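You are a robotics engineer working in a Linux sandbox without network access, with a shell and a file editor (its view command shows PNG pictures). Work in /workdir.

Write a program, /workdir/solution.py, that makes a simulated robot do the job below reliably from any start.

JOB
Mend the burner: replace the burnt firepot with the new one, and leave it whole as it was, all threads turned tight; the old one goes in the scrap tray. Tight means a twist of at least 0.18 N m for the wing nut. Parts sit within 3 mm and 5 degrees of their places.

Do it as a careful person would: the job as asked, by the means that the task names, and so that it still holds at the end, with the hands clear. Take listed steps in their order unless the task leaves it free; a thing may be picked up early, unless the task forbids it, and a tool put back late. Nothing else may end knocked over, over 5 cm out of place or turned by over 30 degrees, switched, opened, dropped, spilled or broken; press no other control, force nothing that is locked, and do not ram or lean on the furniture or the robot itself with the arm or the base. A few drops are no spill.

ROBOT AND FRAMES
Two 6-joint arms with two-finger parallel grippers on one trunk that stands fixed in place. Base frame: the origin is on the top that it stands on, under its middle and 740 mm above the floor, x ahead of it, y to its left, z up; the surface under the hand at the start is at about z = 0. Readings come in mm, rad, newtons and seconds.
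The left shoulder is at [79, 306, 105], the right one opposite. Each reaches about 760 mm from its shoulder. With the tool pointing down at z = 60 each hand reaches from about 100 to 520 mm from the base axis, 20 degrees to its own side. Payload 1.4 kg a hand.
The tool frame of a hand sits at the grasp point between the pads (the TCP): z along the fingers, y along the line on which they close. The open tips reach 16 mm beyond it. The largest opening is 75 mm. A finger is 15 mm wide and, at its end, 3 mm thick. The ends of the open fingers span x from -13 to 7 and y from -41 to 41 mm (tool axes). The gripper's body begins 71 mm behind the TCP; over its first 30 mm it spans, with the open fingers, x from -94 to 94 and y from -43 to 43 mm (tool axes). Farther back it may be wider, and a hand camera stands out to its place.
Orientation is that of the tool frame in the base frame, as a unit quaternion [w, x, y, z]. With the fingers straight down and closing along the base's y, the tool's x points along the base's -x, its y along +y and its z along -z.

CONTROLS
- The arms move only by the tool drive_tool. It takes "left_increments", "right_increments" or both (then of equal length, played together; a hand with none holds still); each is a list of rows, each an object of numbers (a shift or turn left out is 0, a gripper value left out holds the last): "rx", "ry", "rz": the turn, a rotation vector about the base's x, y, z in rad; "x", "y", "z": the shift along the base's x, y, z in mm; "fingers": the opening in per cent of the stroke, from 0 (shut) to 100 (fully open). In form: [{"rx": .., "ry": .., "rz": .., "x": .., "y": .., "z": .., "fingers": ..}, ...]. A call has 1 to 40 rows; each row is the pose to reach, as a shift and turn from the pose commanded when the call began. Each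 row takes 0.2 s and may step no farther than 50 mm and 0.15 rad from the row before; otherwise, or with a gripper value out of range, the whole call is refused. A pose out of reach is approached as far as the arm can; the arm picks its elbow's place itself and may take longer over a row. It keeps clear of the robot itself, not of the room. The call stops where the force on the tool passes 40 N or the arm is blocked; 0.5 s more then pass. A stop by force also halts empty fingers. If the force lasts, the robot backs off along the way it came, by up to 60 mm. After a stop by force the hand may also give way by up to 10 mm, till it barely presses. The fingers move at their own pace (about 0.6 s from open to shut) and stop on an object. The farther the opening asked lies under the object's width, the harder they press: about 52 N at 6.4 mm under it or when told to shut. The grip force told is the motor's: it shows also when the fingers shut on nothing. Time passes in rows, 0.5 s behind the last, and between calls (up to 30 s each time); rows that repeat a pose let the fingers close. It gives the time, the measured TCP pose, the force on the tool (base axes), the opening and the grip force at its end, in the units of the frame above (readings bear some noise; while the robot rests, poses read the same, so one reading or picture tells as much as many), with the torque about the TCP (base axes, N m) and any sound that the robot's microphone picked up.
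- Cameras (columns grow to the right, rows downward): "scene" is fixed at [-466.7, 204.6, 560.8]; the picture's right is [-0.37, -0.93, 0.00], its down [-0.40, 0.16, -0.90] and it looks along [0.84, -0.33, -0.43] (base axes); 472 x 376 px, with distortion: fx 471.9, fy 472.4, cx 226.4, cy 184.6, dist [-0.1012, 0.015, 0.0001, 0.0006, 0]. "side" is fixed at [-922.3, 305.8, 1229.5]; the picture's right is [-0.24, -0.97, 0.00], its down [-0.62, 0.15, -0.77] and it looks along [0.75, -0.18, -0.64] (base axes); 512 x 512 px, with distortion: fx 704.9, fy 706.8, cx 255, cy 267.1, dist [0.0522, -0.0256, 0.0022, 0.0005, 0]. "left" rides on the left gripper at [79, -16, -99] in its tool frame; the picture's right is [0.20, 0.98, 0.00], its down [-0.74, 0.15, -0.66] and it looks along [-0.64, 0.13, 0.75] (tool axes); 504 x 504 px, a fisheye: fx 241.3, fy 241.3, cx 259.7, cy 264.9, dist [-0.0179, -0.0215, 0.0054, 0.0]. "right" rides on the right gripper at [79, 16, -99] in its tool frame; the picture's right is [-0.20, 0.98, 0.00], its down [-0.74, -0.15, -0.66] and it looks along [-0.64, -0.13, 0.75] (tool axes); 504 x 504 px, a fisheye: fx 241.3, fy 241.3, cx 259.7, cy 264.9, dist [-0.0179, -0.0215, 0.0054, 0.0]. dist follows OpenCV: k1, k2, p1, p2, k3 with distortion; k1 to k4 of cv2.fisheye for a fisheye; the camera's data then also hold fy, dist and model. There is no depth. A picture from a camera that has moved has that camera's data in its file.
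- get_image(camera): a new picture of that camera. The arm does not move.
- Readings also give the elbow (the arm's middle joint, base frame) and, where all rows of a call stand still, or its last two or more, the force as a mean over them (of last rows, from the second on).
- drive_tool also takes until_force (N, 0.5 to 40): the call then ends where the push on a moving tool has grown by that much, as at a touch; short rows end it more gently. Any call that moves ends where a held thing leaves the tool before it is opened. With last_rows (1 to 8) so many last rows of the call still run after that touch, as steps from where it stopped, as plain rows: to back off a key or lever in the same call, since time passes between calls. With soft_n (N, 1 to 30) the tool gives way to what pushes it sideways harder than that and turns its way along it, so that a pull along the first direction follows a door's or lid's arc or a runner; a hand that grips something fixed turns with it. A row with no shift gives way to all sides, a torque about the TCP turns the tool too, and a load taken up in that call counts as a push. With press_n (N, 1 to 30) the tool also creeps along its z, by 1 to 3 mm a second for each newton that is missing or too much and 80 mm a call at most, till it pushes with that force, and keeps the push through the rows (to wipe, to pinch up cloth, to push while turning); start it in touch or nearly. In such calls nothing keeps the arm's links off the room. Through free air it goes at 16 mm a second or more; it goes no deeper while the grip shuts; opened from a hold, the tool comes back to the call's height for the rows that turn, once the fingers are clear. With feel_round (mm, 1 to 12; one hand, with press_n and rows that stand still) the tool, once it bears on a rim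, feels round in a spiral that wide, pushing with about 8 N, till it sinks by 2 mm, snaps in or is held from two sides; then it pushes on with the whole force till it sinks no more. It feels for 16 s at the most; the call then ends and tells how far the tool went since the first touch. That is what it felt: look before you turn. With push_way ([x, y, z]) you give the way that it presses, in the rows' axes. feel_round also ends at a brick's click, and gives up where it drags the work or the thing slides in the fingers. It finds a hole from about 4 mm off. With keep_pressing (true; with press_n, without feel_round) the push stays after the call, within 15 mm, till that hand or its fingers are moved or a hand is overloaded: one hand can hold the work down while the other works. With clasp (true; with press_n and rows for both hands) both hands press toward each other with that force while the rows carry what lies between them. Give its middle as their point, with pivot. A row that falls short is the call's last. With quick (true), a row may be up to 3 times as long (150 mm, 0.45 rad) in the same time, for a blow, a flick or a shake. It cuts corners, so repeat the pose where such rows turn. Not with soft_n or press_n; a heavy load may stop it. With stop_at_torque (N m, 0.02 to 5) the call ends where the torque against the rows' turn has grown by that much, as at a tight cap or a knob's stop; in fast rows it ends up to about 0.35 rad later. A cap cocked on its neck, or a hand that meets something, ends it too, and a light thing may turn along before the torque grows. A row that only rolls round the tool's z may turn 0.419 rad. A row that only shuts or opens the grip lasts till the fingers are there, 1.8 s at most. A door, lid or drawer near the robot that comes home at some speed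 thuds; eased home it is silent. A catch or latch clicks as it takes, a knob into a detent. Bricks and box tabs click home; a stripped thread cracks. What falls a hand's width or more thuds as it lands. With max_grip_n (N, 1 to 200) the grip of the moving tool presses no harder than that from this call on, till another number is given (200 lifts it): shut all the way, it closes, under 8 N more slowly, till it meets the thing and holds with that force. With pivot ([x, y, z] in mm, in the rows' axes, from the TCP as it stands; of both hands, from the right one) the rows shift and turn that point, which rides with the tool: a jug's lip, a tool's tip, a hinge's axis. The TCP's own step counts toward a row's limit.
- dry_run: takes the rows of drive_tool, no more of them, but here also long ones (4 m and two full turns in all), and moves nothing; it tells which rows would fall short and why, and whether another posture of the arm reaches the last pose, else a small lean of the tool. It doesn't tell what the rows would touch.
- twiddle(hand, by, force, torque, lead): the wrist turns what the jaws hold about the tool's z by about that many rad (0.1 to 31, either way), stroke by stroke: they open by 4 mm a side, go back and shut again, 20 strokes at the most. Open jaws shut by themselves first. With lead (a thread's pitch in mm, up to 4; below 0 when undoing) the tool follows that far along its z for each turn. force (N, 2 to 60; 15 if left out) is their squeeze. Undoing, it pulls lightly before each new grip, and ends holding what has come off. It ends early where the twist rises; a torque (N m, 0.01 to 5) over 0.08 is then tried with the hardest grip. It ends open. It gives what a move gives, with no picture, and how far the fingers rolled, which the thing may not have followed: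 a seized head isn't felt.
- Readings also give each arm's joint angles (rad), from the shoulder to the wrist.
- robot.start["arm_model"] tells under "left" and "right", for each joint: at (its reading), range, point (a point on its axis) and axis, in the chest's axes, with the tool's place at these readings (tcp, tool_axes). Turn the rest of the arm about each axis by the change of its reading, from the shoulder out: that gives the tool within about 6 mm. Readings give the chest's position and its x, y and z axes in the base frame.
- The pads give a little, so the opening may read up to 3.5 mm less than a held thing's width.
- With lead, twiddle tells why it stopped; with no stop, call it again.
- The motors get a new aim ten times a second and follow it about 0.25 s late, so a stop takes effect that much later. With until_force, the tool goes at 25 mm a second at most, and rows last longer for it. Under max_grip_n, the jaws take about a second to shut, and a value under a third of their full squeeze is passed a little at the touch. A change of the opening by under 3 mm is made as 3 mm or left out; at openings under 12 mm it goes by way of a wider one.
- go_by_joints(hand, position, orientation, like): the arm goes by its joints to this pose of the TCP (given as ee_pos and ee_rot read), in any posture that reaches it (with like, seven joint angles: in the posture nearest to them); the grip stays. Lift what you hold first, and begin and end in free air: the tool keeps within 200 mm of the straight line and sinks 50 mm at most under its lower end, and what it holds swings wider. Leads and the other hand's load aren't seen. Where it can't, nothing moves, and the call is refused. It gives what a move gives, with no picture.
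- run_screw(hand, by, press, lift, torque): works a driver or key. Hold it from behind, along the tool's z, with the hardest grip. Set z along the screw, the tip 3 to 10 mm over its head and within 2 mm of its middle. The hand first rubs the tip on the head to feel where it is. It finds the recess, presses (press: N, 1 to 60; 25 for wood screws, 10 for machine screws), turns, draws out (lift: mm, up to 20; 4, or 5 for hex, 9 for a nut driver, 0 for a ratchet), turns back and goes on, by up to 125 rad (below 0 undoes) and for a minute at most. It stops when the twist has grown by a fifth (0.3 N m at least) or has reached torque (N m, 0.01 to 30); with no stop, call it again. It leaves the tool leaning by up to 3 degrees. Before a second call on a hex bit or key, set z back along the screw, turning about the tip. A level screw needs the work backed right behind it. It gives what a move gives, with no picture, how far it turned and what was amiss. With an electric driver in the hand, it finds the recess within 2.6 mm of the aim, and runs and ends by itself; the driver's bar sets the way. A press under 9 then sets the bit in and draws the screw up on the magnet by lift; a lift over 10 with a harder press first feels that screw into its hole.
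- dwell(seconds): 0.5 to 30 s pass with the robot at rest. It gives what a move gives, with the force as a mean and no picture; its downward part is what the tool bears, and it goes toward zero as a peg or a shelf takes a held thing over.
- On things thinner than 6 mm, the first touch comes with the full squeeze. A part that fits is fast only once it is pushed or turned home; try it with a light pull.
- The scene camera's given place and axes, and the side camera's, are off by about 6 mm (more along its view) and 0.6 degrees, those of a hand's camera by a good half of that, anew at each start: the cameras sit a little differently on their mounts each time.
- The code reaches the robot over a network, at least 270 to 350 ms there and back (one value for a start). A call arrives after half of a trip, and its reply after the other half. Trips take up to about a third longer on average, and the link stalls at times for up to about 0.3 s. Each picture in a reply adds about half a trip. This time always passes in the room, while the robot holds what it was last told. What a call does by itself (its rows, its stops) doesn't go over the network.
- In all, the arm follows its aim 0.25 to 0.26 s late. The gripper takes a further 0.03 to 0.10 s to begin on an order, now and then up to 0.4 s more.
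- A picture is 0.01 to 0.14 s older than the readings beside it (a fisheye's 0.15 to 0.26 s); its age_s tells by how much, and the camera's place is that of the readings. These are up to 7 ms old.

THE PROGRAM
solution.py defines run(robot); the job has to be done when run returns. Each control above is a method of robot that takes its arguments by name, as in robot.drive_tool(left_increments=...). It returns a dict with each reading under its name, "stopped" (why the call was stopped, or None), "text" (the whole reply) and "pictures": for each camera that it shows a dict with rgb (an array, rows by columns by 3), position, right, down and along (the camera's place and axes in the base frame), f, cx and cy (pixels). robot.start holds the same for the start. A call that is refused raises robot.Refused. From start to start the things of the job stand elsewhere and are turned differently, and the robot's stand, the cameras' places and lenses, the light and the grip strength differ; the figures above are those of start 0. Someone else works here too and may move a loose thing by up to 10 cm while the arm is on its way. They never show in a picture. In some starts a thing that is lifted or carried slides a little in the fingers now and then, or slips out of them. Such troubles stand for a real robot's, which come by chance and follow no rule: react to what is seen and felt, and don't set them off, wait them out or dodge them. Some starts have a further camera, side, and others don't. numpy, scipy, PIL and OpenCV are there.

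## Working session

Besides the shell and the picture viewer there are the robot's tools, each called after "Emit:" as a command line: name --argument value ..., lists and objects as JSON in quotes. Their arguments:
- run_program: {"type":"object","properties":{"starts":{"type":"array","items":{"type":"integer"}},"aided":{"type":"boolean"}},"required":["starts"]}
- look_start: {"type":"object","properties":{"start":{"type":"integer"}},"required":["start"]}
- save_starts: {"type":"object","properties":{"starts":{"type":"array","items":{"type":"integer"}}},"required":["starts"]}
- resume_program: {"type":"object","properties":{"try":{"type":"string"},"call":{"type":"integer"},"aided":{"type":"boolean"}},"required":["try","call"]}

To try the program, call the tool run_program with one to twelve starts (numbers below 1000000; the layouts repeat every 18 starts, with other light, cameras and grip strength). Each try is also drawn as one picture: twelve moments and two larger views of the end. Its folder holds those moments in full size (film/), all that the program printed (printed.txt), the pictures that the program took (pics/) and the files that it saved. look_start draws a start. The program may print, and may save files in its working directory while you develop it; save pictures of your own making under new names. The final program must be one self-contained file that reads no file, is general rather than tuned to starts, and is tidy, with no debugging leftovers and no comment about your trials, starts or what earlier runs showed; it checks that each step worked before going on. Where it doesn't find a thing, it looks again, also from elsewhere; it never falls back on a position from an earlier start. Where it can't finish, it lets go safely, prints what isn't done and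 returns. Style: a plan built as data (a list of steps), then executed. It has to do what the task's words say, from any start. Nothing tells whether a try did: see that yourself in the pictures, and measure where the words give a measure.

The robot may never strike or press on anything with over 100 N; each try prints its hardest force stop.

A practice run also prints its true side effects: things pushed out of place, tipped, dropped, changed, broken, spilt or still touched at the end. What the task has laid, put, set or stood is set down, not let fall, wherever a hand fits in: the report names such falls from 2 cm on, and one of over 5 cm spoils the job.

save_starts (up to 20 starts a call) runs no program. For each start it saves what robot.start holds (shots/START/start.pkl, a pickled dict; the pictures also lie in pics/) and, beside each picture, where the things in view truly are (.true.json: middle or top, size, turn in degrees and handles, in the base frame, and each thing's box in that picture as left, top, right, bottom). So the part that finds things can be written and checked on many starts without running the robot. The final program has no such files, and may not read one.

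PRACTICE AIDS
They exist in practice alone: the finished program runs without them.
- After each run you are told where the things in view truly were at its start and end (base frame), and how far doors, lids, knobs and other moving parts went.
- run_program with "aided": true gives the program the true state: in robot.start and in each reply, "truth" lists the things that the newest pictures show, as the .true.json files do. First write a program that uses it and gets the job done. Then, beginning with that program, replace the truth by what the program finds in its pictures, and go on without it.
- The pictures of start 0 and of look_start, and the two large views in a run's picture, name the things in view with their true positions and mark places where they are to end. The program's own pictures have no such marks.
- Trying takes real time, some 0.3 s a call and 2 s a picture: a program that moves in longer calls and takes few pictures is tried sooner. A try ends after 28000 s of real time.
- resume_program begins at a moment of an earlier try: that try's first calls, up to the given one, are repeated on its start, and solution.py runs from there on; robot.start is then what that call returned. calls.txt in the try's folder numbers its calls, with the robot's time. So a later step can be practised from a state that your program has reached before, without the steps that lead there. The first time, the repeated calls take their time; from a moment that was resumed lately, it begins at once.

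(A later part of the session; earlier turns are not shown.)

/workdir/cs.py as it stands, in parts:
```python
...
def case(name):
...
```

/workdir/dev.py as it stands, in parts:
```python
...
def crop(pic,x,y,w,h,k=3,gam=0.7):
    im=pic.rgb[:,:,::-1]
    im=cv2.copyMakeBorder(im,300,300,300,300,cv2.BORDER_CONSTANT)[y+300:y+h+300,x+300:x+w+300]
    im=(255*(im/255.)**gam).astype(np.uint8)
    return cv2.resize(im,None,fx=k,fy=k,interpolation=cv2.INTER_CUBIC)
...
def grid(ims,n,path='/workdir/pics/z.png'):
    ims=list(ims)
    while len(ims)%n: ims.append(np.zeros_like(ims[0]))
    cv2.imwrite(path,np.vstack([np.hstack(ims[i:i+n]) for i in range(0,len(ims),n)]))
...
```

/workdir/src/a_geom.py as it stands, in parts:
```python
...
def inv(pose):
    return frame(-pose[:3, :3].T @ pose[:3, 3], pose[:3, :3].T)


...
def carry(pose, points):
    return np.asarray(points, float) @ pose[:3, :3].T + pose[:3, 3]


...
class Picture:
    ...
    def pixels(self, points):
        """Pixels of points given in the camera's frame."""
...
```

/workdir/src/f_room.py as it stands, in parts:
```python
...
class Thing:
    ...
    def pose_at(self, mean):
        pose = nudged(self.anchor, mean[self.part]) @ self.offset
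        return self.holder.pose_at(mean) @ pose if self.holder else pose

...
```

```bash
cd /workdir && cat src/z_dev.py src/rec.py build.sh replay.py mkset.py cs.py tcase.py w6.py; ps aux | grep replay; ls cases | wc -l
```

```text
# ---- development only
import traceback as _tb
class Dev:
    out=None; rec=None; job=None; depth=0; hook=None
    names={'burner':'burner base','old pot':'burnt firepot','new pot':'new firepot','bar':'baffle bar','first nut':'wing nut','second nut':'wing nut','tray':'scrap tray','leaflet':'leaflet'}
def _f(v,n=1): return '['+' '.join('%.*f'%(n,x) for x in np.ravel(v))+']'
def _p(P): return _f(np.r_[P[:3,3],np.degrees([yaw_of(P),tilt_of(P)])])
def note(*a):
    L=Dev.rec.log; t=next((r['t'] for _,_,r in reversed(L) if 't' in r),0)
    print(len(L)-1,round(t),' '*Dev.depth+str(a[0]),*a[1:],file=Dev.out,flush=True)
def _truth(thing):
    r=Dev.rec.log[-1][2]; c=[t for t in r.get('truth',[]) if t['name']==Dev.names.get(thing.name) and 'centre' in t]
    if not c: return ''
    P=thing.pose; mid=thing.place
    t=min(c,key=lambda t:norm(t['centre']-mid)); T=flat(*t['centre'][:2],np.radians(t['yaw']),t['centre'][2])@frame((0,-15*(thing.name=='burner'),0))
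    return 'err '+_f(np.r_[mid-T[:3,3],np.degrees(wrap(yaw_of(P)-yaw_of(T),np.pi))],0)+' tilt%s'%t['tilt']
def _short(a):
    return a.name if isinstance(a,Thing) else a.side if isinstance(a,Hand) else '' if isinstance(a,(np.ndarray,Seat,list,Strokes,Way)) or callable(a) else '%.2f'%a if isinstance(a,float) else str(a)[:12]
def _trace(cls,name,after=None):
    old=getattr(cls,name)
    def new(self,*a,**k):
        if not after: note(name,*filter(None,map(_short,a)))
        Dev.depth+=1; t0=_tm.process_time()
        try: r=old(self,*a,**k)
        except Exception as e:
            if not getattr(e,'noted',0): note('!!',repr(e)[:200]); e.noted=1
            raise
        finally: Dev.depth-=1
        if after: note(name,after(self,r,*a,**k),'cpu%.1f'%(_tm.process_time()-t0) if _tm.process_time()-t0>1.5 else '')
        return r
    new.__name__=name; setattr(cls,name,new); return new
_fits=[]
def _keep(name):
    old=getattr(Eyes,name)
    def new(self,p,t): f=old(self,p,t); _fits.append((name,f)); return f
    setattr(Eyes,name,new)
_keep('expected'); _keep('elsewhere')
_see=Eyes.see
def _see2(self,p,t):
    del _fits[:]; before=self.view(p,t)[0]; t0=_tm.process_time(); r=_see(self,p,t); after=self.view(p,t)[0]; d=apart(before,after)
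    note('see',t.name,'OK' if r else 'NO',*['%s%.2f/%.0f/c%.0f%s'%(n[:2],f.share,f.count,f.cost,'/%.2f'%f.colour if n[1]=='l' else '') for n,f in _fits],'d',_f(np.r_[d[:3],np.degrees(d[3:])]),
         'loc' if t.holder else 'at',_p(t.local) if not isinstance(t.holder,Hand) else _f(np.r_[t.local[:3,3],np.degrees(turn_of(t.local@frame(axes=DOWN)))]),_truth(t),'cpu%.1f'%(_tm.process_time()-t0) if _tm.process_time()-t0>1.5 else '')
    if Dev.hook: Dev.hook(self,p,t,list(_fits),before)
    return r
Eyes.see=_see2
for _n in 'wake survey search look_for come_to aim pick set_down park take tip fetch lay_aside discard fit_in come_to_nut take_off unscrew start_thread screw_on recover give_up rest'.split():
    _o=getattr(Job,_n); _w=_trace(Job,_n)
    PLAN[:]=[s._replace(action=_w) if s.action is _o else s for s in PLAN]
_trace(Job,'ways',lambda s,r,t,*a:' '.join('%s%.1f/%.0f'%(h.side[0],c,np.degrees(np.pi-tilt_of(g.pose))) for c,h,g in r[:3]))
_trace(Eyes,'track_down',lambda s,r,p,t,reach:'%s %s reach %d %s inb %s lie %s %s'%(t.name,r,reach,_p(t.pose),_f(carry(inv(Dev.job.burner.pose),t.place),0),t.lie.tilt,_truth(t)))
_trace(Job,'free_spot',lambda s,r,*a:None if r is None else _p(r))
_trace(Job,'tighten',lambda s,r,st,n,e:'%s enough %.2f read %.2f'%(r,e,st.hand.torque[2]))
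_trace(Job,'seated',lambda s,r,t,seat:'%s %s'%(r,_p(inv(flat(seat.x,0,0,seat.z))@inv(seat.support.pose)@t.pose)))
_trace(Job,'taken',lambda s,r,h,t,g:'%s gap %.1f lean %.0f'%(h.side,h.gap,np.degrees(np.pi-tilt_of(g))))
_trace(Job,'set_nut',lambda s,r,n,seat,y,h:'%.2f '%h+'gap %.1f tq %.2f F%s %s'%(s.busy.gap,s.busy.torque[2],_f(s.busy.force,0),_truth(n)) if s.busy else '')
_trace(Eyes,'discover',lambda s,r,p,t:'%s %s %s %s'%(t.name,r,_p(t.pose),_truth(t)))
_trace(Room,'way',lambda s,r,h,*a:'%s vias %d gap %.0f'%(h.side,len(r[0])-1,r[1]))
_trace(Hand,'find_mount',lambda s,r,*a:'%.2f'%r)
_trace(Hand,'reach',lambda s,r,P,*a,**k:'miss %.1f'%s.miss(P)+' '+_f(s.tool[:3,3]-P[:3,3])+' F'+_f(s.force,0))
_trace(Hand,'lower',lambda s,r,*a,**k:'%.1f'%r+' F'+_f(s.force,0))
_trace(Strokes,'comes_up',lambda s,r,y,h:'%s %.1f F%s'%(r,s.hand.tool[2,3]-s.pose(y,h)[2,3],_f(s.hand.force,0)))
_send=Hand.send
def _send2(self,*a,**k):
    r=_send(self,*a,**k)
    if r: note('STOP',self.side,str(r)[:90],'F',_f(self.force,0),'tq%.2f'%self.torque[2])
    return r
Hand.send=_send2
_init=Job.__init__
def _init2(self,r): Dev.job=self; _init(self,r)
Job.__init__=_init2
# test drops, for practice runs only
import os as _os
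Dev.pending=None; Dev.done=set()
def _arm():
    start=int(_os.getcwd().split('start')[-1]) if 'start' in _os.getcwd() else 0
    Dev.rng=np.random.default_rng(start); old=Job.taken
    def taken(self,hand,thing,grasp):
        old(self,hand,thing,grasp); Dev.pending=None
        if (thing.name,Dev.step<6) not in Dev.done:
            Dev.done.add((thing.name,Dev.step<6))
            if start>17 and Dev.rng.random()<DROPS.get((thing.name,Dev.step<6),0): Dev.pending=int(Dev.rng.choice([Dev.rng.integers(5,11),Dev.rng.integers(5,11),Dev.rng.integers(5,24)]))
    Job.taken=taken; send=Hand.send
    def send3(self,poses,opening=None,*a,**k):
        if Dev.pending is None or not self.load or opening is not None: return send(self,poses,opening,*a,**k)
        if len(poses)<Dev.pending: Dev.pending-=len(poses); return send(self,poses,opening,*a,**k)
        n,Dev.pending=Dev.pending,None; send(self,poses[:n],opening,*a,**k); t=self.load
        note('TESTDROP',t.name,_p(t.pose),'in burner',_p(inv(Dev.job.burner.pose)@t.pose))
        send(self,[self.command]*3,min(self.gap+6,75)); send(self,[self.command]*3,0); return 'test drop'
    Hand.send=send3
    def stepper(i,a):
        def f(*x): Dev.step=i; return a(*x)
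        return f
    PLAN[:]=[s._replace(action=stepper(i,s.action)) for i,s in enumerate(PLAN)]
if DROPS: _arm(); TRIES=6
_run=run
def run(robot):
    Dev.out=open('notes.txt','w'); Dev.rec=Recorder(robot,REPLAY); Dev.depth=0
    try: _run(Dev.rec)
    except Exception: note('CRASH',_tb.format_exc()); print('CRASH',_tb.format_exc()[-300:])
    finally: Dev.rec.save()
import pickle as _pk, time as _tm
class Recorder:
    """Development only: keeps every call and reply; can first play back an earlier log."""
    def __init__(self, robot, replay=None):
        self.robot=robot; self.Refused=robot.Refused if robot else ValueError; self.old=[]
        if replay:
            self.old=_pk.load(open(replay[0],'rb'))[:replay[1]+1]
        self.start=self.old[0][2] if replay else robot.start
        self.log=[('start',{},self.start)]
    def __getattr__(self,name):
        def call(**k):
            i=len(self.log)
            if i<len(self.old):
                assert self.old[i][0]==name,(i,name,self.old[i][0])
                self.log.append(self.old[i]); return self.old[i][2]
            if self.robot is None: raise SystemExit('end of log')
            r=getattr(self.robot,name)(**k); self.log.append((name,k,r)); return r
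        return call
    @property
    def live(self): return len(self.log)>=len(self.old)
    def save(self):
        if self.robot is not None: _pk.dump(self.log,open('log.pkl','wb'))
#!/bin/bash
# usage: build.sh final | build.sh dev [run n] | build.sh to FILE
cd /workdir
core() { first=1; for f in src/[a-i]_*.py; do [ $first ] || { echo; echo; }; first=; cat $f; done; }
if [ "$1" = final ]; then core > solution.py; exit; fi
if [ -n "$2" ]; then R="REPLAY=('/workdir/runs/$2/log.pkl',$3)"; else R="REPLAY=None"; fi
(core; cat src/rec.py; echo "$R"; echo "DROPS=${DROPS:-None}"; cat src/z_dev.py) > solution.py
"""Replays a run offline with the solution.py it was made with; saves every sighting and the job's state after each trouble and step."""
import sys,os,pickle,numpy as np
def state(job):
    name=lambda h:None if h is None else getattr(h,'name',None) or h.side
    return dict(mean=job.eyes.belief.mean.copy(),cover=job.eyes.belief.cover.copy(),free=job.free_table,busy=name(job.busy),
      hands={h.side:{k:getattr(h,k) for k in('geared','mount','command','opening','angles','gap')}|dict(load=name(h.load)) for h in job.hands},
      things={n:dict(holder=name(t.holder),local=t.local,pose=t.pose,found=t.found,lie=t.lies.index(t.lie) if getattr(t,'lies',0) else 0) for n,t in job.things.items()})
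def replay(run,hook=None):
    os.makedirs(f'/tmp/replay/{run}',exist_ok=True); os.chdir(f'/tmp/replay/{run}')
    G={}; exec(compile(open(f'/workdir/runs/{run}/solution.py').read(),'solution.py','exec'),G)
    G['REPLAY']=(f'/workdir/runs/{run}/log.pkl',10**6); D=G['Dev']; seen=[]; states={}
    def h(eyes,p,t,fits,before):
        seen.append(dict(i=len(D.rec.log)-1,name=t.name,side=p.hand.side,pose=eyes.view(p,t)[0],share=fits[0][1].share,camera=p.pose_at(eyes.belief.mean),state=state(D.job)))
        seen[-1]['state'].pop('cover'); seen[-1]['state'].pop('free')
    D.hook=h; old=G['note']
    def note(*a):
        if D.job is not None and hasattr(D.job,'busy') and (D.depth==0 or a[0] in('!!','taken','search','track_down','tip')): states[len(D.rec.log)-1]=state(D.job)|dict(at=a[0])
        old(*a)
    G['note']=note; td=getattr(G['Eyes'],'track_down',None); tracks=[]
    def td2(self,pictures,part,reach):
        tracks.append(dict(i=len(D.rec.log)-1,name=part.name,reach=reach,state=state(D.job),colours=list(getattr(part,'looks',None) or part.colours),pictures=[(p.call,p.hand.side,p.geared,p.gap) for p in pictures]))
        return td(self,pictures,part,reach)
    G['Eyes'].track_down=td2; look=G['Hand'].look
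    def look2(self):
        p=look(self); p.call=len(D.rec.log)-1; p.geared=self.geared; p.gap=self.gap; return p
    G['Hand'].look=look2
    drive=G['Hand'].drive; moves=[]
    def drive2(self,goals,opening=None,free=True,*a,**k):
        aims,exp=self.aims(goals); q0=self.angles; r=drive(self,goals,opening,free,*a,**k)
        moves.append(dict(i=len(D.rec.log)-1,side=self.side,free=free,stopped=r,load=self.load and self.load.name,aim=aims[-1],before=aims[-2] if len(aims)>1 else q0,q0=q0,q=self.angles,exp=exp,local=self.load and self.load.local)); return r
    G['Hand'].drive=drive2
    import io,contextlib
    try:
        with contextlib.redirect_stdout(io.StringIO()) as o: G['run'](None)
        if 'CRASH' in o.getvalue(): print('CRASH')
    except SystemExit: pass
    pickle.dump(dict(seen=seen,states=states,tracks=tracks,moves=moves),open(f'/workdir/runs/{run}/seen.pkl','wb'))
if __name__=='__main__':
    for r in sys.argv[1:]: replay(r); print(r,'done',flush=True)
"""Collects every search of the given runs as a small test case: pictures, state and the true pose."""
import sys
from w6 import *
MANUAL={('013_start32',k):dict(centre=np.array([0,0,11.]),yaw=0,tilt=0) for k in(0,1)}
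os.makedirs('/workdir/cases',exist_ok=True)
for run in sys.argv[1:]:
    L=logs(run); last=None
    for k,T in enumerate(seen(run)['tracks']):
        name=T['name']; i=T['i']; others=[v['pose'][:3,3] for n,v in T['state']['things'].items() if 'nut' in n and n!=name and 'nut' in name]
        t=None
        for j in list(range(i,T['pictures'][0][0]-4,-1))+list(range(i,min(i+8,len(L)))):
            c=[x for x in L[j][2].get('truth',[]) if x['name']==NAMES[name] and 'centre' in x and all(norm(x['centre']-o-[0,0,11])>24 for o in others)]
            if c: t=c[0]; break
        if (run,k) in MANUAL: t=MANUAL[run,k]
        if t is None: continue
        B=next(x for j in range(i,0,-1) for x in L[j][2].get('truth',[]) if x['name']=='burner base' and 'centre' in x)
        key=(name,tuple(np.round(t['centre'])),T['reach'])
        if last is None: last=set()
        if key in last: continue
        last.add(key)
        if run.startswith('013'): T=dict(T,colours=make(run,T['pictures'][0][0]).things[name].looks)
        pickle.dump(dict(T=T,start=L[0][2],pics=[L[c][2]['pictures'][s] for c,s,_,_ in T['pictures']],truth=t,burner=B),open(f'/workdir/cases/{run}_{k:02d}.pkl','wb'))
        print(run[4:],k,name,T['reach'],np.round(t['centre']),round(t['yaw']),t['tilt'])
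    logs.__globals__['_l'].clear()
from dev import *
from w6 import R,restore,NAMES
def case(name):
    C=pickle.load(open(f'/workdir/cases/{name}.pkl','rb')); T=C['T']; job=Job(R(C['start'])); H={h.side:h for h in job.hands}; restore(job,T['state']); ps=[]
    for (call,side,geared,gap),data in zip(T['pictures'],C['pics']):
        h=H[side]; keep=h.geared,h.gap; h.geared,h.gap=geared,gap; ps.append(h.frame_picture(data)); h.geared,h.gap=keep
    part=job.things[T['name']]; part.looks=list(T['colours']); job.free_table=T['state']['free']
    B=C['burner']; TB=flat(*B['centre'][:2],np.radians(B['yaw']))@frame((0,-15,0))
    if abs(yaw_of(inv(TB)@job.burner.pose))>np.pi/2: TB=TB@flat(0,0,np.pi)
    C['place']=carry(job.burner.pose@inv(TB),C['truth']['centre']) if norm(np.array(C['truth']['centre'])-TB[:3,3])<170 else np.array(C['truth']['centre'])
    return job,ps,part,C
def names(pat=''): return [os.path.basename(f)[:-4] for f in sorted(glob.glob('/workdir/cases/*'+pat+'*.pkl'))]
import sys
from cs import *
BEST=[]; import dev; _p=poses_in_cloud
def pic(*a):
    r=_p(*a); BEST.append(max(k[0][0] for k in r)); return r
dev.poses_in_cloud=pic
for n in [n for pat in sys.argv[1:] for n in names(pat)]:
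    job,ps,part,C=case(n); t0=time.time(); T=C['T']; part.found=False
    if not hasattr(T,'fixed'):
        for p in ps[:3]:
            job.eyes.belief.fade(p.hand.part[12:],0,JITTER); job.eyes.fix_view(p,job.burner)
    if T['reach']==50 and norm(part.place-C['place'])>40 and '32_0' not in n: continue
    ok=job.eyes.track_down(ps,part,T['reach']); t=C['truth']
    print(n[9:],part.name[-3:],T['reach'],ok,'d',np.round(part.place-C['place']).astype(int),'lie',part.lie.tilt,'tilt %.0f/%d'%(np.degrees(tilt_of(part.pose)),t['tilt']),'yaw %.0f'%np.degrees(wrap(yaw_of(part.pose)-np.radians(t['yaw']),np.pi)),'best %.2f'%BEST[-1],flush=True)
from u1 import *
class R:
    def __init__(s,start): s.start=start
_s={}
def seen(run):
    if run not in _s: _s[run]=pickle.load(open(f'/workdir/runs/{run}/seen.pkl','rb'))
    return _s[run]
def restore(job,st):
    B=job.eyes.belief; B.mean=st['mean'].copy()
    if 'cover' in st: B.cover=st['cover'].copy()
    H={h.side:h for h in job.hands}
    for k,v in st['hands'].items():
        for a,b in v.items():
            if a!='sag': setattr(H[k],a,b if a!='load' else job.things.get(b))
    for n,v in st['things'].items():
        t=job.things[n]; t.set(H.get(v['holder']) or job.things.get(v['holder']),v['local'],1.5,1); t.found=v['found']; t.lie=t.lies[v.get('lie',0)] if t.lies else None
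def make(run,upto):
    L=logs(run); job=Job(R(L[0][2])); H={h.side:h for h in job.hands}
    for s in seen(run)['seen']:
        if s['i']>upto: break
        if s['share']<.42: continue
        restore(job,s['state']); p=H[s['side']].frame_picture(L[s['i']][2]['pictures'][s['side']])
        for part in job.things.values():
            if part.lies and job.things[s['name']] in (part,part.holder): job.eyes.note_looks(p,part)
    return job
def pics(job,run,idx):
    L=logs(run); H={h.side:h for h in job.hands}; out=[]
    for i in idx:
        s=[s for s in seen(run)['seen'] if s['i']==i][0]; restore(job,s['state']); out.append(H[s['side']].frame_picture(L[i][2]['pictures'][s['side']]))
    return out
NAMES={'burner':'burner base','old pot':'burnt firepot','new pot':'new firepot','bar':'baffle bar','first nut':'wing nut','second nut':'wing nut','tray':'scrap tray'}
def tru(run,i,name): return [(np.round(t['centre']),round(t['yaw']),t['tilt']) for t in logs(run)[i][2]['truth'] if t['name']==NAMES[name] and 'centre' in t]
def show(job,ps,part,w=120,h=100,k=3):
    return [overlay(p,[(part.shape,inv(p.pose_at(job.eyes.belief.mean))@part.pose)],w,h,k) for p in ps]
def track(run,k):
    T=seen(run)['tracks'][k]; L=logs(run); job=Job(R(L[0][2])); H={h.side:h for h in job.hands}; restore(job,T['state']); ps=[]
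    for call,side,geared,gap in T['pictures']:
        h=H[side]; keep=h.geared,h.gap; h.geared,h.gap=geared,gap; ps.append(h.frame_picture(L[call][2]['pictures'][side])); h.geared,h.gap=keep; ps[-1].call=call
    part=job.things[T['name']]; part.looks=list(T['colours']); job.free_table=T['state']['free']
    return job,ps,part,T
def truths(run,i,name,back=12):
    for j in range(i,max(i-back,0),-1):
        t=tru(run,j,name)
        if len(t)>=(2 if 'nut' in name else 1): return t
    return tru(run,i,name)
agent     8447  0.0  0.0   4320  2632 ?        S    16:05   0:00 grep replay
45
```

```bash
cd /workdir && cat fake.py dev.py u1.py | head -150; ls runs/014_start*/seen.pkl
```

```text
"""A kinematic stand-in for the robot and the things, to catch plain bugs and check planning without the simulator."""
import pickle,json,sys,time,numpy as np,os
G={}; exec(compile(open('/workdir/solution.py').read(),'solution.py','exec'),G); globals().update({k:v for k,v in G.items() if not k.startswith('__')})
class Fake:
    class Refused(Exception): pass
    def __init__(s,n):
        s.start=pickle.load(open(f'/workdir/shots/{n}/start.pkl','rb')); s.true={}
        for c in ('scene','side','left','right'):
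            f=f'/workdir/shots/{n}/pics/000_{c}.true.json'
            for t in json.load(open(f))['things'] if os.path.exists(f) else []:
                if 'centre' in t: s.true[t['name']]=flat(*t['centre'][:2],np.radians(t['yaw']))@frame((0,-15*(t['name']=='burner base'),0))
        s.state={k:v for k,v in s.start.items() if k not in('pictures','truth')}; s.least={}; s.strokes=0
        s.L={h:Linkage(s.start,h) for h in('left','right')}; s.cmd={h:s.L[h].tool(s.L[h].angles(s.start[h+'_joint angles'])) for h in s.L}
        B=Belief(); s.leaf=Thing('leaflet',leaflet_shape(),B); s.leaf.set(None,s.true['leaflet'])
    def get_image(s,camera): s.state['t']+=.5; return {'pictures':{camera:s.start['pictures'][camera]}}
    def drive_tool(s,**k):
        s.state['stopped']=None; s.state['text']=''
        for h in s.L:
            rows=k.get(h+'_increments')
            if not rows: continue
            hand=Dev.job.hands[h=='right']
            last=T0=s.cmd[h]; L=s.L[h]; q=L.angles(s.state[h+'_joint angles']); F=FRICTION
            assert 1<=len(rows)<=40
            for w in rows:
                T=frame(T0[:3,3]+[w['x'],w['y'],w['z']],turn([w['rx'],w['ry'],w['rz']])@T0[:3,:3]); d=apart(last,T); m=3 if k.get('quick') else 1
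                assert np.linalg.norm(d[:3])<=50*m and np.linalg.norm(d[3:])<=.15*m,d
                a,st=L.solve(T); last=T
                if L.room(a)<-1e-3 or st<-.12: note('out of reach',h,L.room(a),st)
                a=a+hand.sag_slope(a)[:,-1]; q=np.clip(q,a-F,a+F)
                m,r=hand.balls(q,load=hand.burden); g=(s.leaf.distance(m)-r).min(); key=Fake.step
                s.least[key]=min(s.least.get(key,999),g)
                if 'fingers' in w: s.state[h+'_finger_gap']=max(w['fingers']*.75,Fake.width)
            s.cmd[h]=T; s.state[h+'_joint angles']=list(np.insert(q/L.signs+JOINT_ZEROS,2,0)); s.state['t']=round(s.state['t']+len(rows)*.2+.85,1)
            s.state[h+'_ft_torque']=[0,0,.05]
            if Fake.tight and k.get('stop_at_torque',1)<.2: s.state['stopped']='torque'; s.state[h+'_ft_torque']=[0,0,.5]
        return dict(s.state)
Fake.step='wake'; Fake.width=13.5; Fake.tight=True
def survey(job):
    r=Dev.rec.robot; Fake.step='survey'
    for hand,(swing,roll) in itertools.product(job.hands,OVERVIEWS[0]): job.room.travel(hand,high_posture(-swing*np.sign(hand.linkage.foot[1,3]),roll))
    for n in('burner','tray','new pot','leaflet'): job.things[n].set(None,r.true[Dev.names[n]])
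    cells=plane(TABLE_SPAN,CELL); bare=(cells[...,0]>110)&(cells[...,0]<800)&(abs(cells[...,1])<650)
    for n in('burner','tray','new pot','leaflet'): bare&=job.things[n].distance(cells+[0,0,1.])>12
    job.free_table=CELL*cv2.distanceTransform(np.pad(bare,1).astype(np.uint8),cv2.DIST_L2,5)[1:-1,1:-1]
PLAN[1]=PLAN[1]._replace(action=survey)
def wrapstep(a):
    def f(job,*x):
        Fake.step=a.__name__
        if x: Fake.width=x[0].lie.hold.width
        return a(job,*x)
    return f
PLAN[:]=[s._replace(action=wrapstep(s.action)) for s in PLAN]
Eyes.see=lambda *a:True
Hand.find_mount=lambda *a:1
def lower(self,pose,heights): self.go(self.line(pose,5),free=False); return 0
Hand.lower=lower
Strokes.comes_up=lambda s,y,h:Fake.step=='take_off'
Job.tighten=lambda *a:True
Recorder.save=lambda s:None
if __name__=='__main__':
    for n in map(int,sys.argv[1:]):
        os.makedirs(f'/tmp/fake/{n}',exist_ok=True); os.chdir(f'/tmp/fake/{n}')
        t=time.time(); r=Fake(n); print(n,end=' '); run(r)
        print('  cpu',round(time.time()-t),'t',round(r.state['t']),'calls',len(Dev.rec.log),'leaf',{k:int(v) for k,v in r.least.items() if v<30},[l.split()[3][0]+l.split()[-1] for l in open('notes.txt') if l.split()[2:3]==['taken']],flush=True)
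import numpy as np, cv2, json, pickle, glob, sys, time, os
np.set_printoptions(precision=2,suppress=True,linewidth=170)
def load(*names):
    g=globals()
    for n in names: exec(compile(open(f'/workdir/src/{n}.py').read(),n,'exec'),g)
from scipy.optimize import least_squares
load('a_geom')
def getpic(path):
    d=json.load(open(path[:-4]+'.json')); d['rgb']=cv2.imread(path)[:,:,::-1]
    return Picture(d)
def crop(pic,x,y,w,h,k=3,gam=0.7):
    im=pic.rgb[:,:,::-1]
    im=cv2.copyMakeBorder(im,300,300,300,300,cv2.BORDER_CONSTANT)[y+300:y+h+300,x+300:x+w+300]
    im=(255*(im/255.)**gam).astype(np.uint8)
    return cv2.resize(im,None,fx=k,fy=k,interpolation=cv2.INTER_CUBIC)
def dots(im,uv,x,y,k,col=(0,255,0),r=1):
    for u,v in uv:
        if abs(u)<3000 and abs(v)<3000: cv2.circle(im,(int(round(((u-x+.5)*k-.5)*16)),int(round(((v-y+.5)*k-.5)*16))),int(r*16),col,-1,cv2.LINE_AA,4)
    return im
def overlay(pic,items,w=260,h=190,k=3,at=None,r=1):
    """items: list of (shape, pose in camera frame)"""
    uvs=[pic.pixels(carry(T,s.showing(inv(T)[:3,3])[:,:3])) for s,T in items]
    c=(uvs[0].max(0)+uvs[0].min(0))/2 if at is None else at
    x,y=int(np.clip(c[0],0,504)-w/2),int(np.clip(c[1],0,504)-h/2)
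    im=crop(pic,x,y,w,h,k)
    for uv,col in zip(uvs,[(0,255,0),(255,0,255),(255,255,0),(0,0,255),(255,0,0)]*3): dots(im,uv,x,y,k,col,r)
    return im
def grid(ims,n,path='/workdir/pics/z.png'):
    ims=list(ims)
    while len(ims)%n: ims.append(np.zeros_like(ims[0]))
    cv2.imwrite(path,np.vstack([np.hstack(ims[i:i+n]) for i in range(0,len(ims),n)]))
load('b_fit')
def bundle(build,x0,items,free=None,iters=6,spreads=(1.5,1.2,1,1,.8,.8),verbose=True):
    """items: list of [pic, pose, screens, key]; build(params dict,key)->Shape with stable edge order"""
    P=dict(x0); names=free or list(P)
    for it in range(iters):
        H=np.zeros((len(names),)*2); g=np.zeros(len(names)); cache={}
        for item in items:
            pic,T,scr,key=item[:4]
            if key not in cache:
                s=build(P,key); D=[]
                for n in names:
                    Q=dict(P);Q[n]+=1e-2; s2=build(Q,key)
                    from scipy.spatial import cKDTree
                    _,j=cKDTree(s2.edges[:,:3]).query(s.edges[:,:3])
                    d=(s2.edges[j,:3]-s.edges[:,:3])/1e-2; d[np.linalg.norm(d,axis=1)>5]=0
                    D.append(d)
                cache[key]=(s,np.stack(D,-1),cKDTree(s.edges[:,:3]))
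            s,D,tree=cache[key]
            cov=item[4] if len(item)>4 else doubt(20,10)
            g0=item[5] if len(item)>5 else T
            f=settle(pic,s,T,g0,cov,scr,spreads=(spreads[it],)*3); T=item[1]=f.pose
            pts,uv,nr,w=outline(pic,s,T,scr)
            off,tr=nearest_edges(pic,uv,nr,spreads[it]); h=w*tr/(tr+.15)
            J=np.einsum('ni,nij->nj',nr,slopes(pic,T,pts))
            Jp=np.einsum('nj,njk->nk',J[:,:3],D[tree.query(pts)[1]])
            A=J.T@(J*h[:,None])+np.linalg.inv(cov); Bm=J.T@(Jp*h[:,None])
            H+=Jp.T@(Jp*h[:,None])-Bm.T@np.linalg.solve(A,Bm)
            g+=Jp.T@(h*off)-Bm.T@np.linalg.solve(A,J.T@(h*off)-np.linalg.inv(cov)@apart(g0,T))
        d=np.linalg.solve(H+np.eye(len(names))*2,g)
        for n,v in zip(names,d): P[n]+=v
    if verbose: print({n:(round(float(P[n]),2),round(float(e),2)) for n,e in zip(names,np.sqrt(np.diag(np.linalg.inv(H+1e-3*np.eye(len(names))))))})
    return P
def tool_of(r,h):
    q=r[h+'_ee_rot']; return frame(r[h+'_ee_pos'],Rotation.from_quat(list(q[1:])+list(q[:1])).as_matrix())
load('c_arm','d_models','e_hand','f_room','g_sight','h_job')
def whole():
    return base_shape().add(pot_shape(),frame((0,0,22))).add(bar_shape(),frame((0,0,82)))
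def truth(r,name):
    t=[t for t in r['truth'] if t['name']==name and 'centre' in t][0]
    return flat(t['centre'][0],t['centre'][1],np.radians(t['yaw']))
def scatter(x,y,c=None,xl=None,yl=None,w=250,h=230,title=''):
    im=np.full((h,w,3),255,np.uint8); xl=xl or (np.min(x),np.max(x)); yl=yl or (np.min(y),np.max(y))
    X=lambda v:int(np.clip((v-xl[0])/(xl[1]-xl[0]+1e-9),0,1)*(w-11)+5); Y=lambda v:int((1-np.clip((v-yl[0])/(yl[1]-yl[0]+1e-9),0,1))*(h-21)+15)
    cv2.line(im,(X(0),0),(X(0),h),(200,)*3); cv2.line(im,(0,Y(0)),(w,Y(0)),(200,)*3); cv2.rectangle(im,(0,0),(w-1,h-1),(0,0,0))
    for a,b,k in zip(x,y,np.zeros(len(x)) if c is None else np.clip(c,-1,1)): cv2.circle(im,(X(a),Y(b)),2,(int(255*max(-k,0)),int(160*(1-abs(k))),int(255*max(k,0))),-1)
    cv2.putText(im,'%s x%.3g..%.3g y%.2g..%.2g'%(title,*xl,*yl),(3,11),0,.36,(0,0,0)); return im
from dev import *
def logpic(run,i):
    L=logs(run); r=L[i][2]; k=L[i][1].get('camera'); return Picture(r['pictures'][k]),r,k
_l={}
def logs(run):
    if run not in _l: _l[run]=pickle.load(open(f'/workdir/runs/{run}/log.pkl','rb'))
    return _l[run]
def boxcrop(run,i,name,w=200,h=150,k=2.5,gam=.6):
    p,r,c=logpic(run,i); t=[t for t in r['truth'] if t['name']==name and 'centre' in t][0]
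runs/014_start11/seen.pkl
runs/014_start37/seen.pkl
runs/014_start38/seen.pkl
runs/014_start43/seen.pkl
runs/014_start44/seen.pkl
runs/014_start49/seen.pkl
```

```bash
cd /workdir && ./build.sh dev && time ./py fake.py 0 1 2>&1 | tail; ls runs/014_start*/seen.pkl
```

```text
0 The burner is mended.
  cpu 61 t 668 calls 307 leaf {'wake': 5} ['l0', 'l0', 'l0', 'r8', 'r8', 'l0', 'l0', 'l0']
1 The burner is mended.
  cpu 45 t 656 calls 307 leaf {} ['l0', 'l8', 'l0', 'l42', 'l0', 'l0', 'l0', 'l8']
runs/014_start11/seen.pkl
runs/014_start37/seen.pkl
runs/014_start38/seen.pkl
runs/014_start43/seen.pkl
runs/014_start44/seen.pkl
runs/014_start49/seen.pkl
real	1m47.320s
user	1m6.782s
sys	0m4.672s
```

```bash
cd /workdir && time ./py mkset.py 014_start11 014_start37 014_start38 014_start43 014_start44 014_start49; ls runs/014_start*/seen.pkl
```

```text
start11 0 bar 200 [326.  62.  10.] -102 0
start11 1 bar 50 [326.  62.  10.] -102 0
start11 8 bar 200 [326.  61.  10.] -102 0
start11 9 bar 50 [326.  61.  10.] -102 0
start38 0 second nut 200 [ 354. -161.    7.] 60 115
start38 1 second nut 50 [ 354. -161.    7.] 60 115
start43 0 second nut 200 [183. 331.   7.] -160 90
start43 1 second nut 50 [183. 331.   7.] -160 90
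start43 2 second nut 200 [203. 326.  11.] 15 0
start43 3 second nut 50 [203. 326.  11.] 15 0
start43 4 bar 200 [303. 243.  17.] -60 61
start43 5 bar 50 [303. 243.  17.] -60 61
start43 6 bar 200 [313. 246.  17.] -62 62
start43 7 bar 50 [313. 246.  17.] -62 62
start43 8 bar 200 [336. 456.  13.] -29 98
start43 9 bar 50 [336. 456.  13.] -29 98
start43 10 bar 200 [303. 450.  10.] 90 0
start43 11 bar 50 [303. 450.  10.] 90 0
start43 12 old pot 200 [236.  83.  52.] -91 0
start43 13 old pot 50 [236.  83.  52.] -91 0
start43 14 first nut 200 [219. -99.   7.] -32 90
start43 15 first nut 50 [219. -99.   7.] -32 90
start43 16 first nut 200 [ 207. -102.   11.] -106 0
start43 17 first nut 50 [274. -48.  11.] -93 0
start43 18 second nut 200 [240. 301.   7.] 147 90
start43 19 second nut 50 [240. 301.   7.] 147 90
start43 20 second nut 200 [234. 353.  11.] -15 0
start43 21 second nut 50 [234. 353.  11.] -15 0
start49 0 bar 200 [253.  26. 105.] -77 0
start49 1 bar 50 [253.  26. 105.] -77 0
start49 2 bar 200 [399.  85.  10.] -67 180
start49 3 bar 50 [399.  85.  10.] -67 180
start49 4 bar 200 [ 354. -283.   13.] 31 98
start49 5 bar 50 [ 354. -283.   13.] 31 98
start49 6 bar 200 [ 363. -284.   10.] 34 0
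start49 7 bar 50 [ 363. -284.   10.] 34 0
start49 8 old pot 200 [234.  41.  77.] -82 34
start49 9 old pot 50 [234.  41.  77.] -82 34
start49 10 bar 200 [ 378. -243.   10.] 44 0
start49 11 bar 50 [ 378. -243.   10.] 44 0
runs/014_start11/seen.pkl
runs/014_start37/seen.pkl
runs/014_start38/seen.pkl
runs/014_start43/seen.pkl
runs/014_start44/seen.pkl
runs/014_start49/seen.pkl
real	0m3.378s
user	0m0.964s
sys	0m0.725s
```

```bash
cd /workdir && (time ./py tcase.py 014_) 2>&1 | cut -c1-120; ls runs/014_start*/seen.pkl | wc -l
```

```text
11_00 bar 200 True d [ 0 -1 -1] lie (0, 0) tilt 0/0 yaw -0 best 0.27
11_01 bar 50 True d [ 0  0 -1] lie (0, 0) tilt 0/0 yaw -0 best 0.14
11_08 bar 200 True d [ 0  0 -4] lie (0, 0) tilt 0/0 yaw -0 best 0.35
11_09 bar 50 True d [ 0  1 -4] lie (0, 0) tilt 0/0 yaw -0 best 0.19
38_00 nut 200 True d [-1  1 -1] lie (116, 0) tilt 116/115 yaw 2 best 0.42
38_01 nut 50 True d [ 0  1 -1] lie (116, 0) tilt 116/115 yaw 1 best 0.50
43_00 nut 200 True d [14 -3  0] lie (90, 0) tilt 90/90 yaw 2 best 0.36
43_01 nut 50 True d [14 -2  0] lie (90, 0) tilt 90/90 yaw -1 best 0.50
43_02 nut 200 True d [15 -1  0] lie (0, 0) tilt 0/0 yaw -1 best 0.54
43_03 nut 50 True d [14 -1  0] lie (0, 0) tilt 0/0 yaw 0 best 0.54
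43_04 bar 200 True d [27  3 -4] lie (97, 0) tilt 118/61 yaw -1 best 0.11
43_05 bar 50 True d [15 -3  0] lie (97, 0) tilt 63/61 yaw -0 best 0.02
43_06 bar 200 True d [14 -3 -2] lie (97, 0) tilt 63/62 yaw -0 best 0.23
43_07 bar 50 True d [21 15 -1] lie (97, 0) tilt 122/62 yaw 0 best 0.09
43_08 bar 200 True d [15 -1  0] lie (97, 0) tilt 97/98 yaw -0 best 0.21
43_09 bar 50 True d [16  0  0] lie (97, 0) tilt 97/98 yaw -0 best 0.14
43_10 bar 200 True d [16 -1  0] lie (0, 0) tilt 0/0 yaw -1 best 0.35
43_11 bar 50 True d [17  0  0] lie (0, 0) tilt 0/0 yaw -1 best 0.20
43_12 pot 200 True d [1 0 1] lie (0, 0) tilt 0/0 yaw -0 best 0.42
43_13 pot 50 True d [1 0 1] lie (0, 0) tilt 0/0 yaw -0 best 0.42
43_14 nut 200 True d [14 -2  0] lie (90, 0) tilt 90/90 yaw -0 best 0.51
43_15 nut 50 True d [14 -2  0] lie (90, 0) tilt 90/90 yaw -0 best 0.45
43_16 nut 200 True d [16 -1  0] lie (0, 0) tilt 0/0 yaw 0 best 0.57
43_18 nut 200 True d [15  1  0] lie (90, 0) tilt 90/90 yaw -1 best 0.52
43_19 nut 50 True d [16  1  0] lie (90, 0) tilt 90/90 yaw 1 best 0.51
43_20 nut 200 True d [15  1  0] lie (0, 0) tilt 0/0 yaw 1 best 0.55
43_21 nut 50 True d [15  1  0] lie (0, 0) tilt 0/0 yaw 1 best 0.54
49_00 bar 200 True d [ -1   7 -45] lie (0, 0) tilt 0/0 yaw -2 best 0.29
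49_02 bar 200 True d [ 2  1 -1] lie (180, 0) tilt 180/180 yaw -1 best 0.31
49_03 bar 50 True d [ 3  1 -1] lie (180, 0) tilt 180/180 yaw -1 best 0.07
49_04 bar 200 True d [-21  -7   0] lie (97, 0) tilt 97/98 yaw -2 best 0.10
49_05 bar 50 True d [-23  -8   0] lie (97, 0) tilt 97/98 yaw -2 best -0.02
49_06 bar 200 True d [-21  -7   0] lie (0, 0) tilt 0/0 yaw -2 best 0.34
49_07 bar 50 True d [-22  -7   0] lie (0, 0) tilt 0/0 yaw -2 best 0.11
49_08 pot 200 True d [-7  0 -6] lie (81, 0) tilt 84/34 yaw -3 best 0.33
49_09 pot 50 True d [0 0 1] lie (0, 0) tilt 33/34 yaw -3 best 0.28
49_10 bar 200 True d [-18  -5   0] lie (0, 0) tilt 0/0 yaw -2 best 0.32
49_11 bar 50 True d [-19  -6   0] lie (0, 0) tilt 0/0 yaw -2 best 0.16

real	5m51.629s
user	4m29.106s
sys	0m4.093s
11
```

```bash
cd /workdir && ls runs/014_start*/seen.pkl | tr '\n' ' '; ./py mkset.py 014_start42 014_start46 014_start50 014_start40 014_start2 2>&1 | tail -50
```

```text
runs/014_start11/seen.pkl runs/014_start2/seen.pkl runs/014_start37/seen.pkl runs/014_start38/seen.pkl runs/014_start40/seen.pkl runs/014_start42/seen.pkl runs/014_start43/seen.pkl runs/014_start44/seen.pkl runs/014_start46/seen.pkl runs/014_start49/seen.pkl runs/014_start50/seen.pkl start42 0 new pot 200 [ 382. -407.   28.] -172 78
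start42 1 new pot 50 [ 382. -407.   28.] -172 78
start42 2 new pot 420 [ 382. -407.   28.] -172 78
start46 0 second nut 200 [344. 527.  11.] 91 0
start46 1 second nut 50 [344. 527.  11.] 91 0
start46 2 old pot 200 [425. 207.  31.] -111 69
start46 3 old pot 50 [425. 207.  31.] -111 69
start50 0 bar 200 [200. -34.  92.] -45 0
start50 1 bar 50 [200. -34.  92.] -45 0
start50 2 new pot 200 [ 290. -203.   30.] 81 0
start50 3 new pot 50 [ 290. -203.   30.] 81 0
start50 4 bar 200 [ 297. -343.   10.] 176 0
start50 5 bar 50 [ 297. -343.   10.] 176 0
start50 6 first nut 200 [218. 191.   7.] -28 90
start50 7 first nut 50 [218. 191.   7.] -28 90
start50 8 first nut 200 [165. 113.   7.] 140 90
start50 9 first nut 50 [165. 113.   7.] 140 90
start50 10 first nut 200 [219. 205.   7.] -98 90
start50 11 first nut 50 [219. 205.   7.] -98 90
start50 12 first nut 200 [237. 204.  11.] 167 0
start50 13 first nut 50 [237. 204.  11.] 167 0
start40 0 old pot 200 [166.  43.  52.] -35 0
start40 1 old pot 50 [166.  43.  52.] -35 0
start40 2 bar 200 [320.  98.  10.] -31 0
start40 3 bar 50 [320.  98.  10.] -31 0
start40 4 first nut 200 [ 305. -127.   11.] 35 0
start40 5 first nut 50 [ 305. -127.   11.] 35 0
start40 6 second nut 200 [ 181. -113.   11.] 152 0
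start40 7 second nut 50 [ 181. -113.   11.] 152 0
start2 0 old pot 200 [ 279. -532.   27.] 67 81
start2 1 old pot 50 [ 279. -532.   27.] 67 81
start2 2 old pot 200 [ 408. -544.   30.] 31 0
start2 3 old pot 50 [ 408. -544.   30.] 31 0
start2 4 bar 200 [ 445. -355.   10.] 29 0
start2 5 bar 50 [ 445. -355.   10.] 29 0
```

```bash
cd /workdir && cat > /tmp/v1.py <<'EOF'
import sys
from cs import *
ims=[]
for n in sys.argv[1:]:
    job,ps,part,C=case(n)
    for p in ps[:3]:
        cam=p.pose_at(job.eyes.belief.mean); uv=p.pixels(carry(inv(cam),C['place']))
        im=crop(p,int(uv[0])-100,int(uv[1])-75,200,150,2); ims.append(im)
    while len(ims)%3: ims.append(ims[-1]*0)
grid(ims,3)
EOF
./py /tmp/v1.py 014_start42_00 014_start42_01 014_start46_02 014_start43_04 014_start43_07 & ./py tcase.py 014_start42 014_start46 | cut -c1-120; wait
```

```text
42_00 pot 200 True d [-5 14  2] lie (0, 0) tilt 0/78 yaw 0 best -0.01
42_01 pot 50 False d [-9 31  2] lie (0, 180) tilt 180/78 yaw 3 best -0.14
42_02 pot 420 True d [-72 222  -5] lie (0, 0) tilt 5/78 yaw 0 best 0.02
46_00 nut 200 True d [ -70 -274   95] lie (0, 0) tilt 1/0 yaw -28 best 0.47
46_02 pot 200 True d [-156  113   16] lie (81, 0) tilt 78/69 yaw 19 best 0.13
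```

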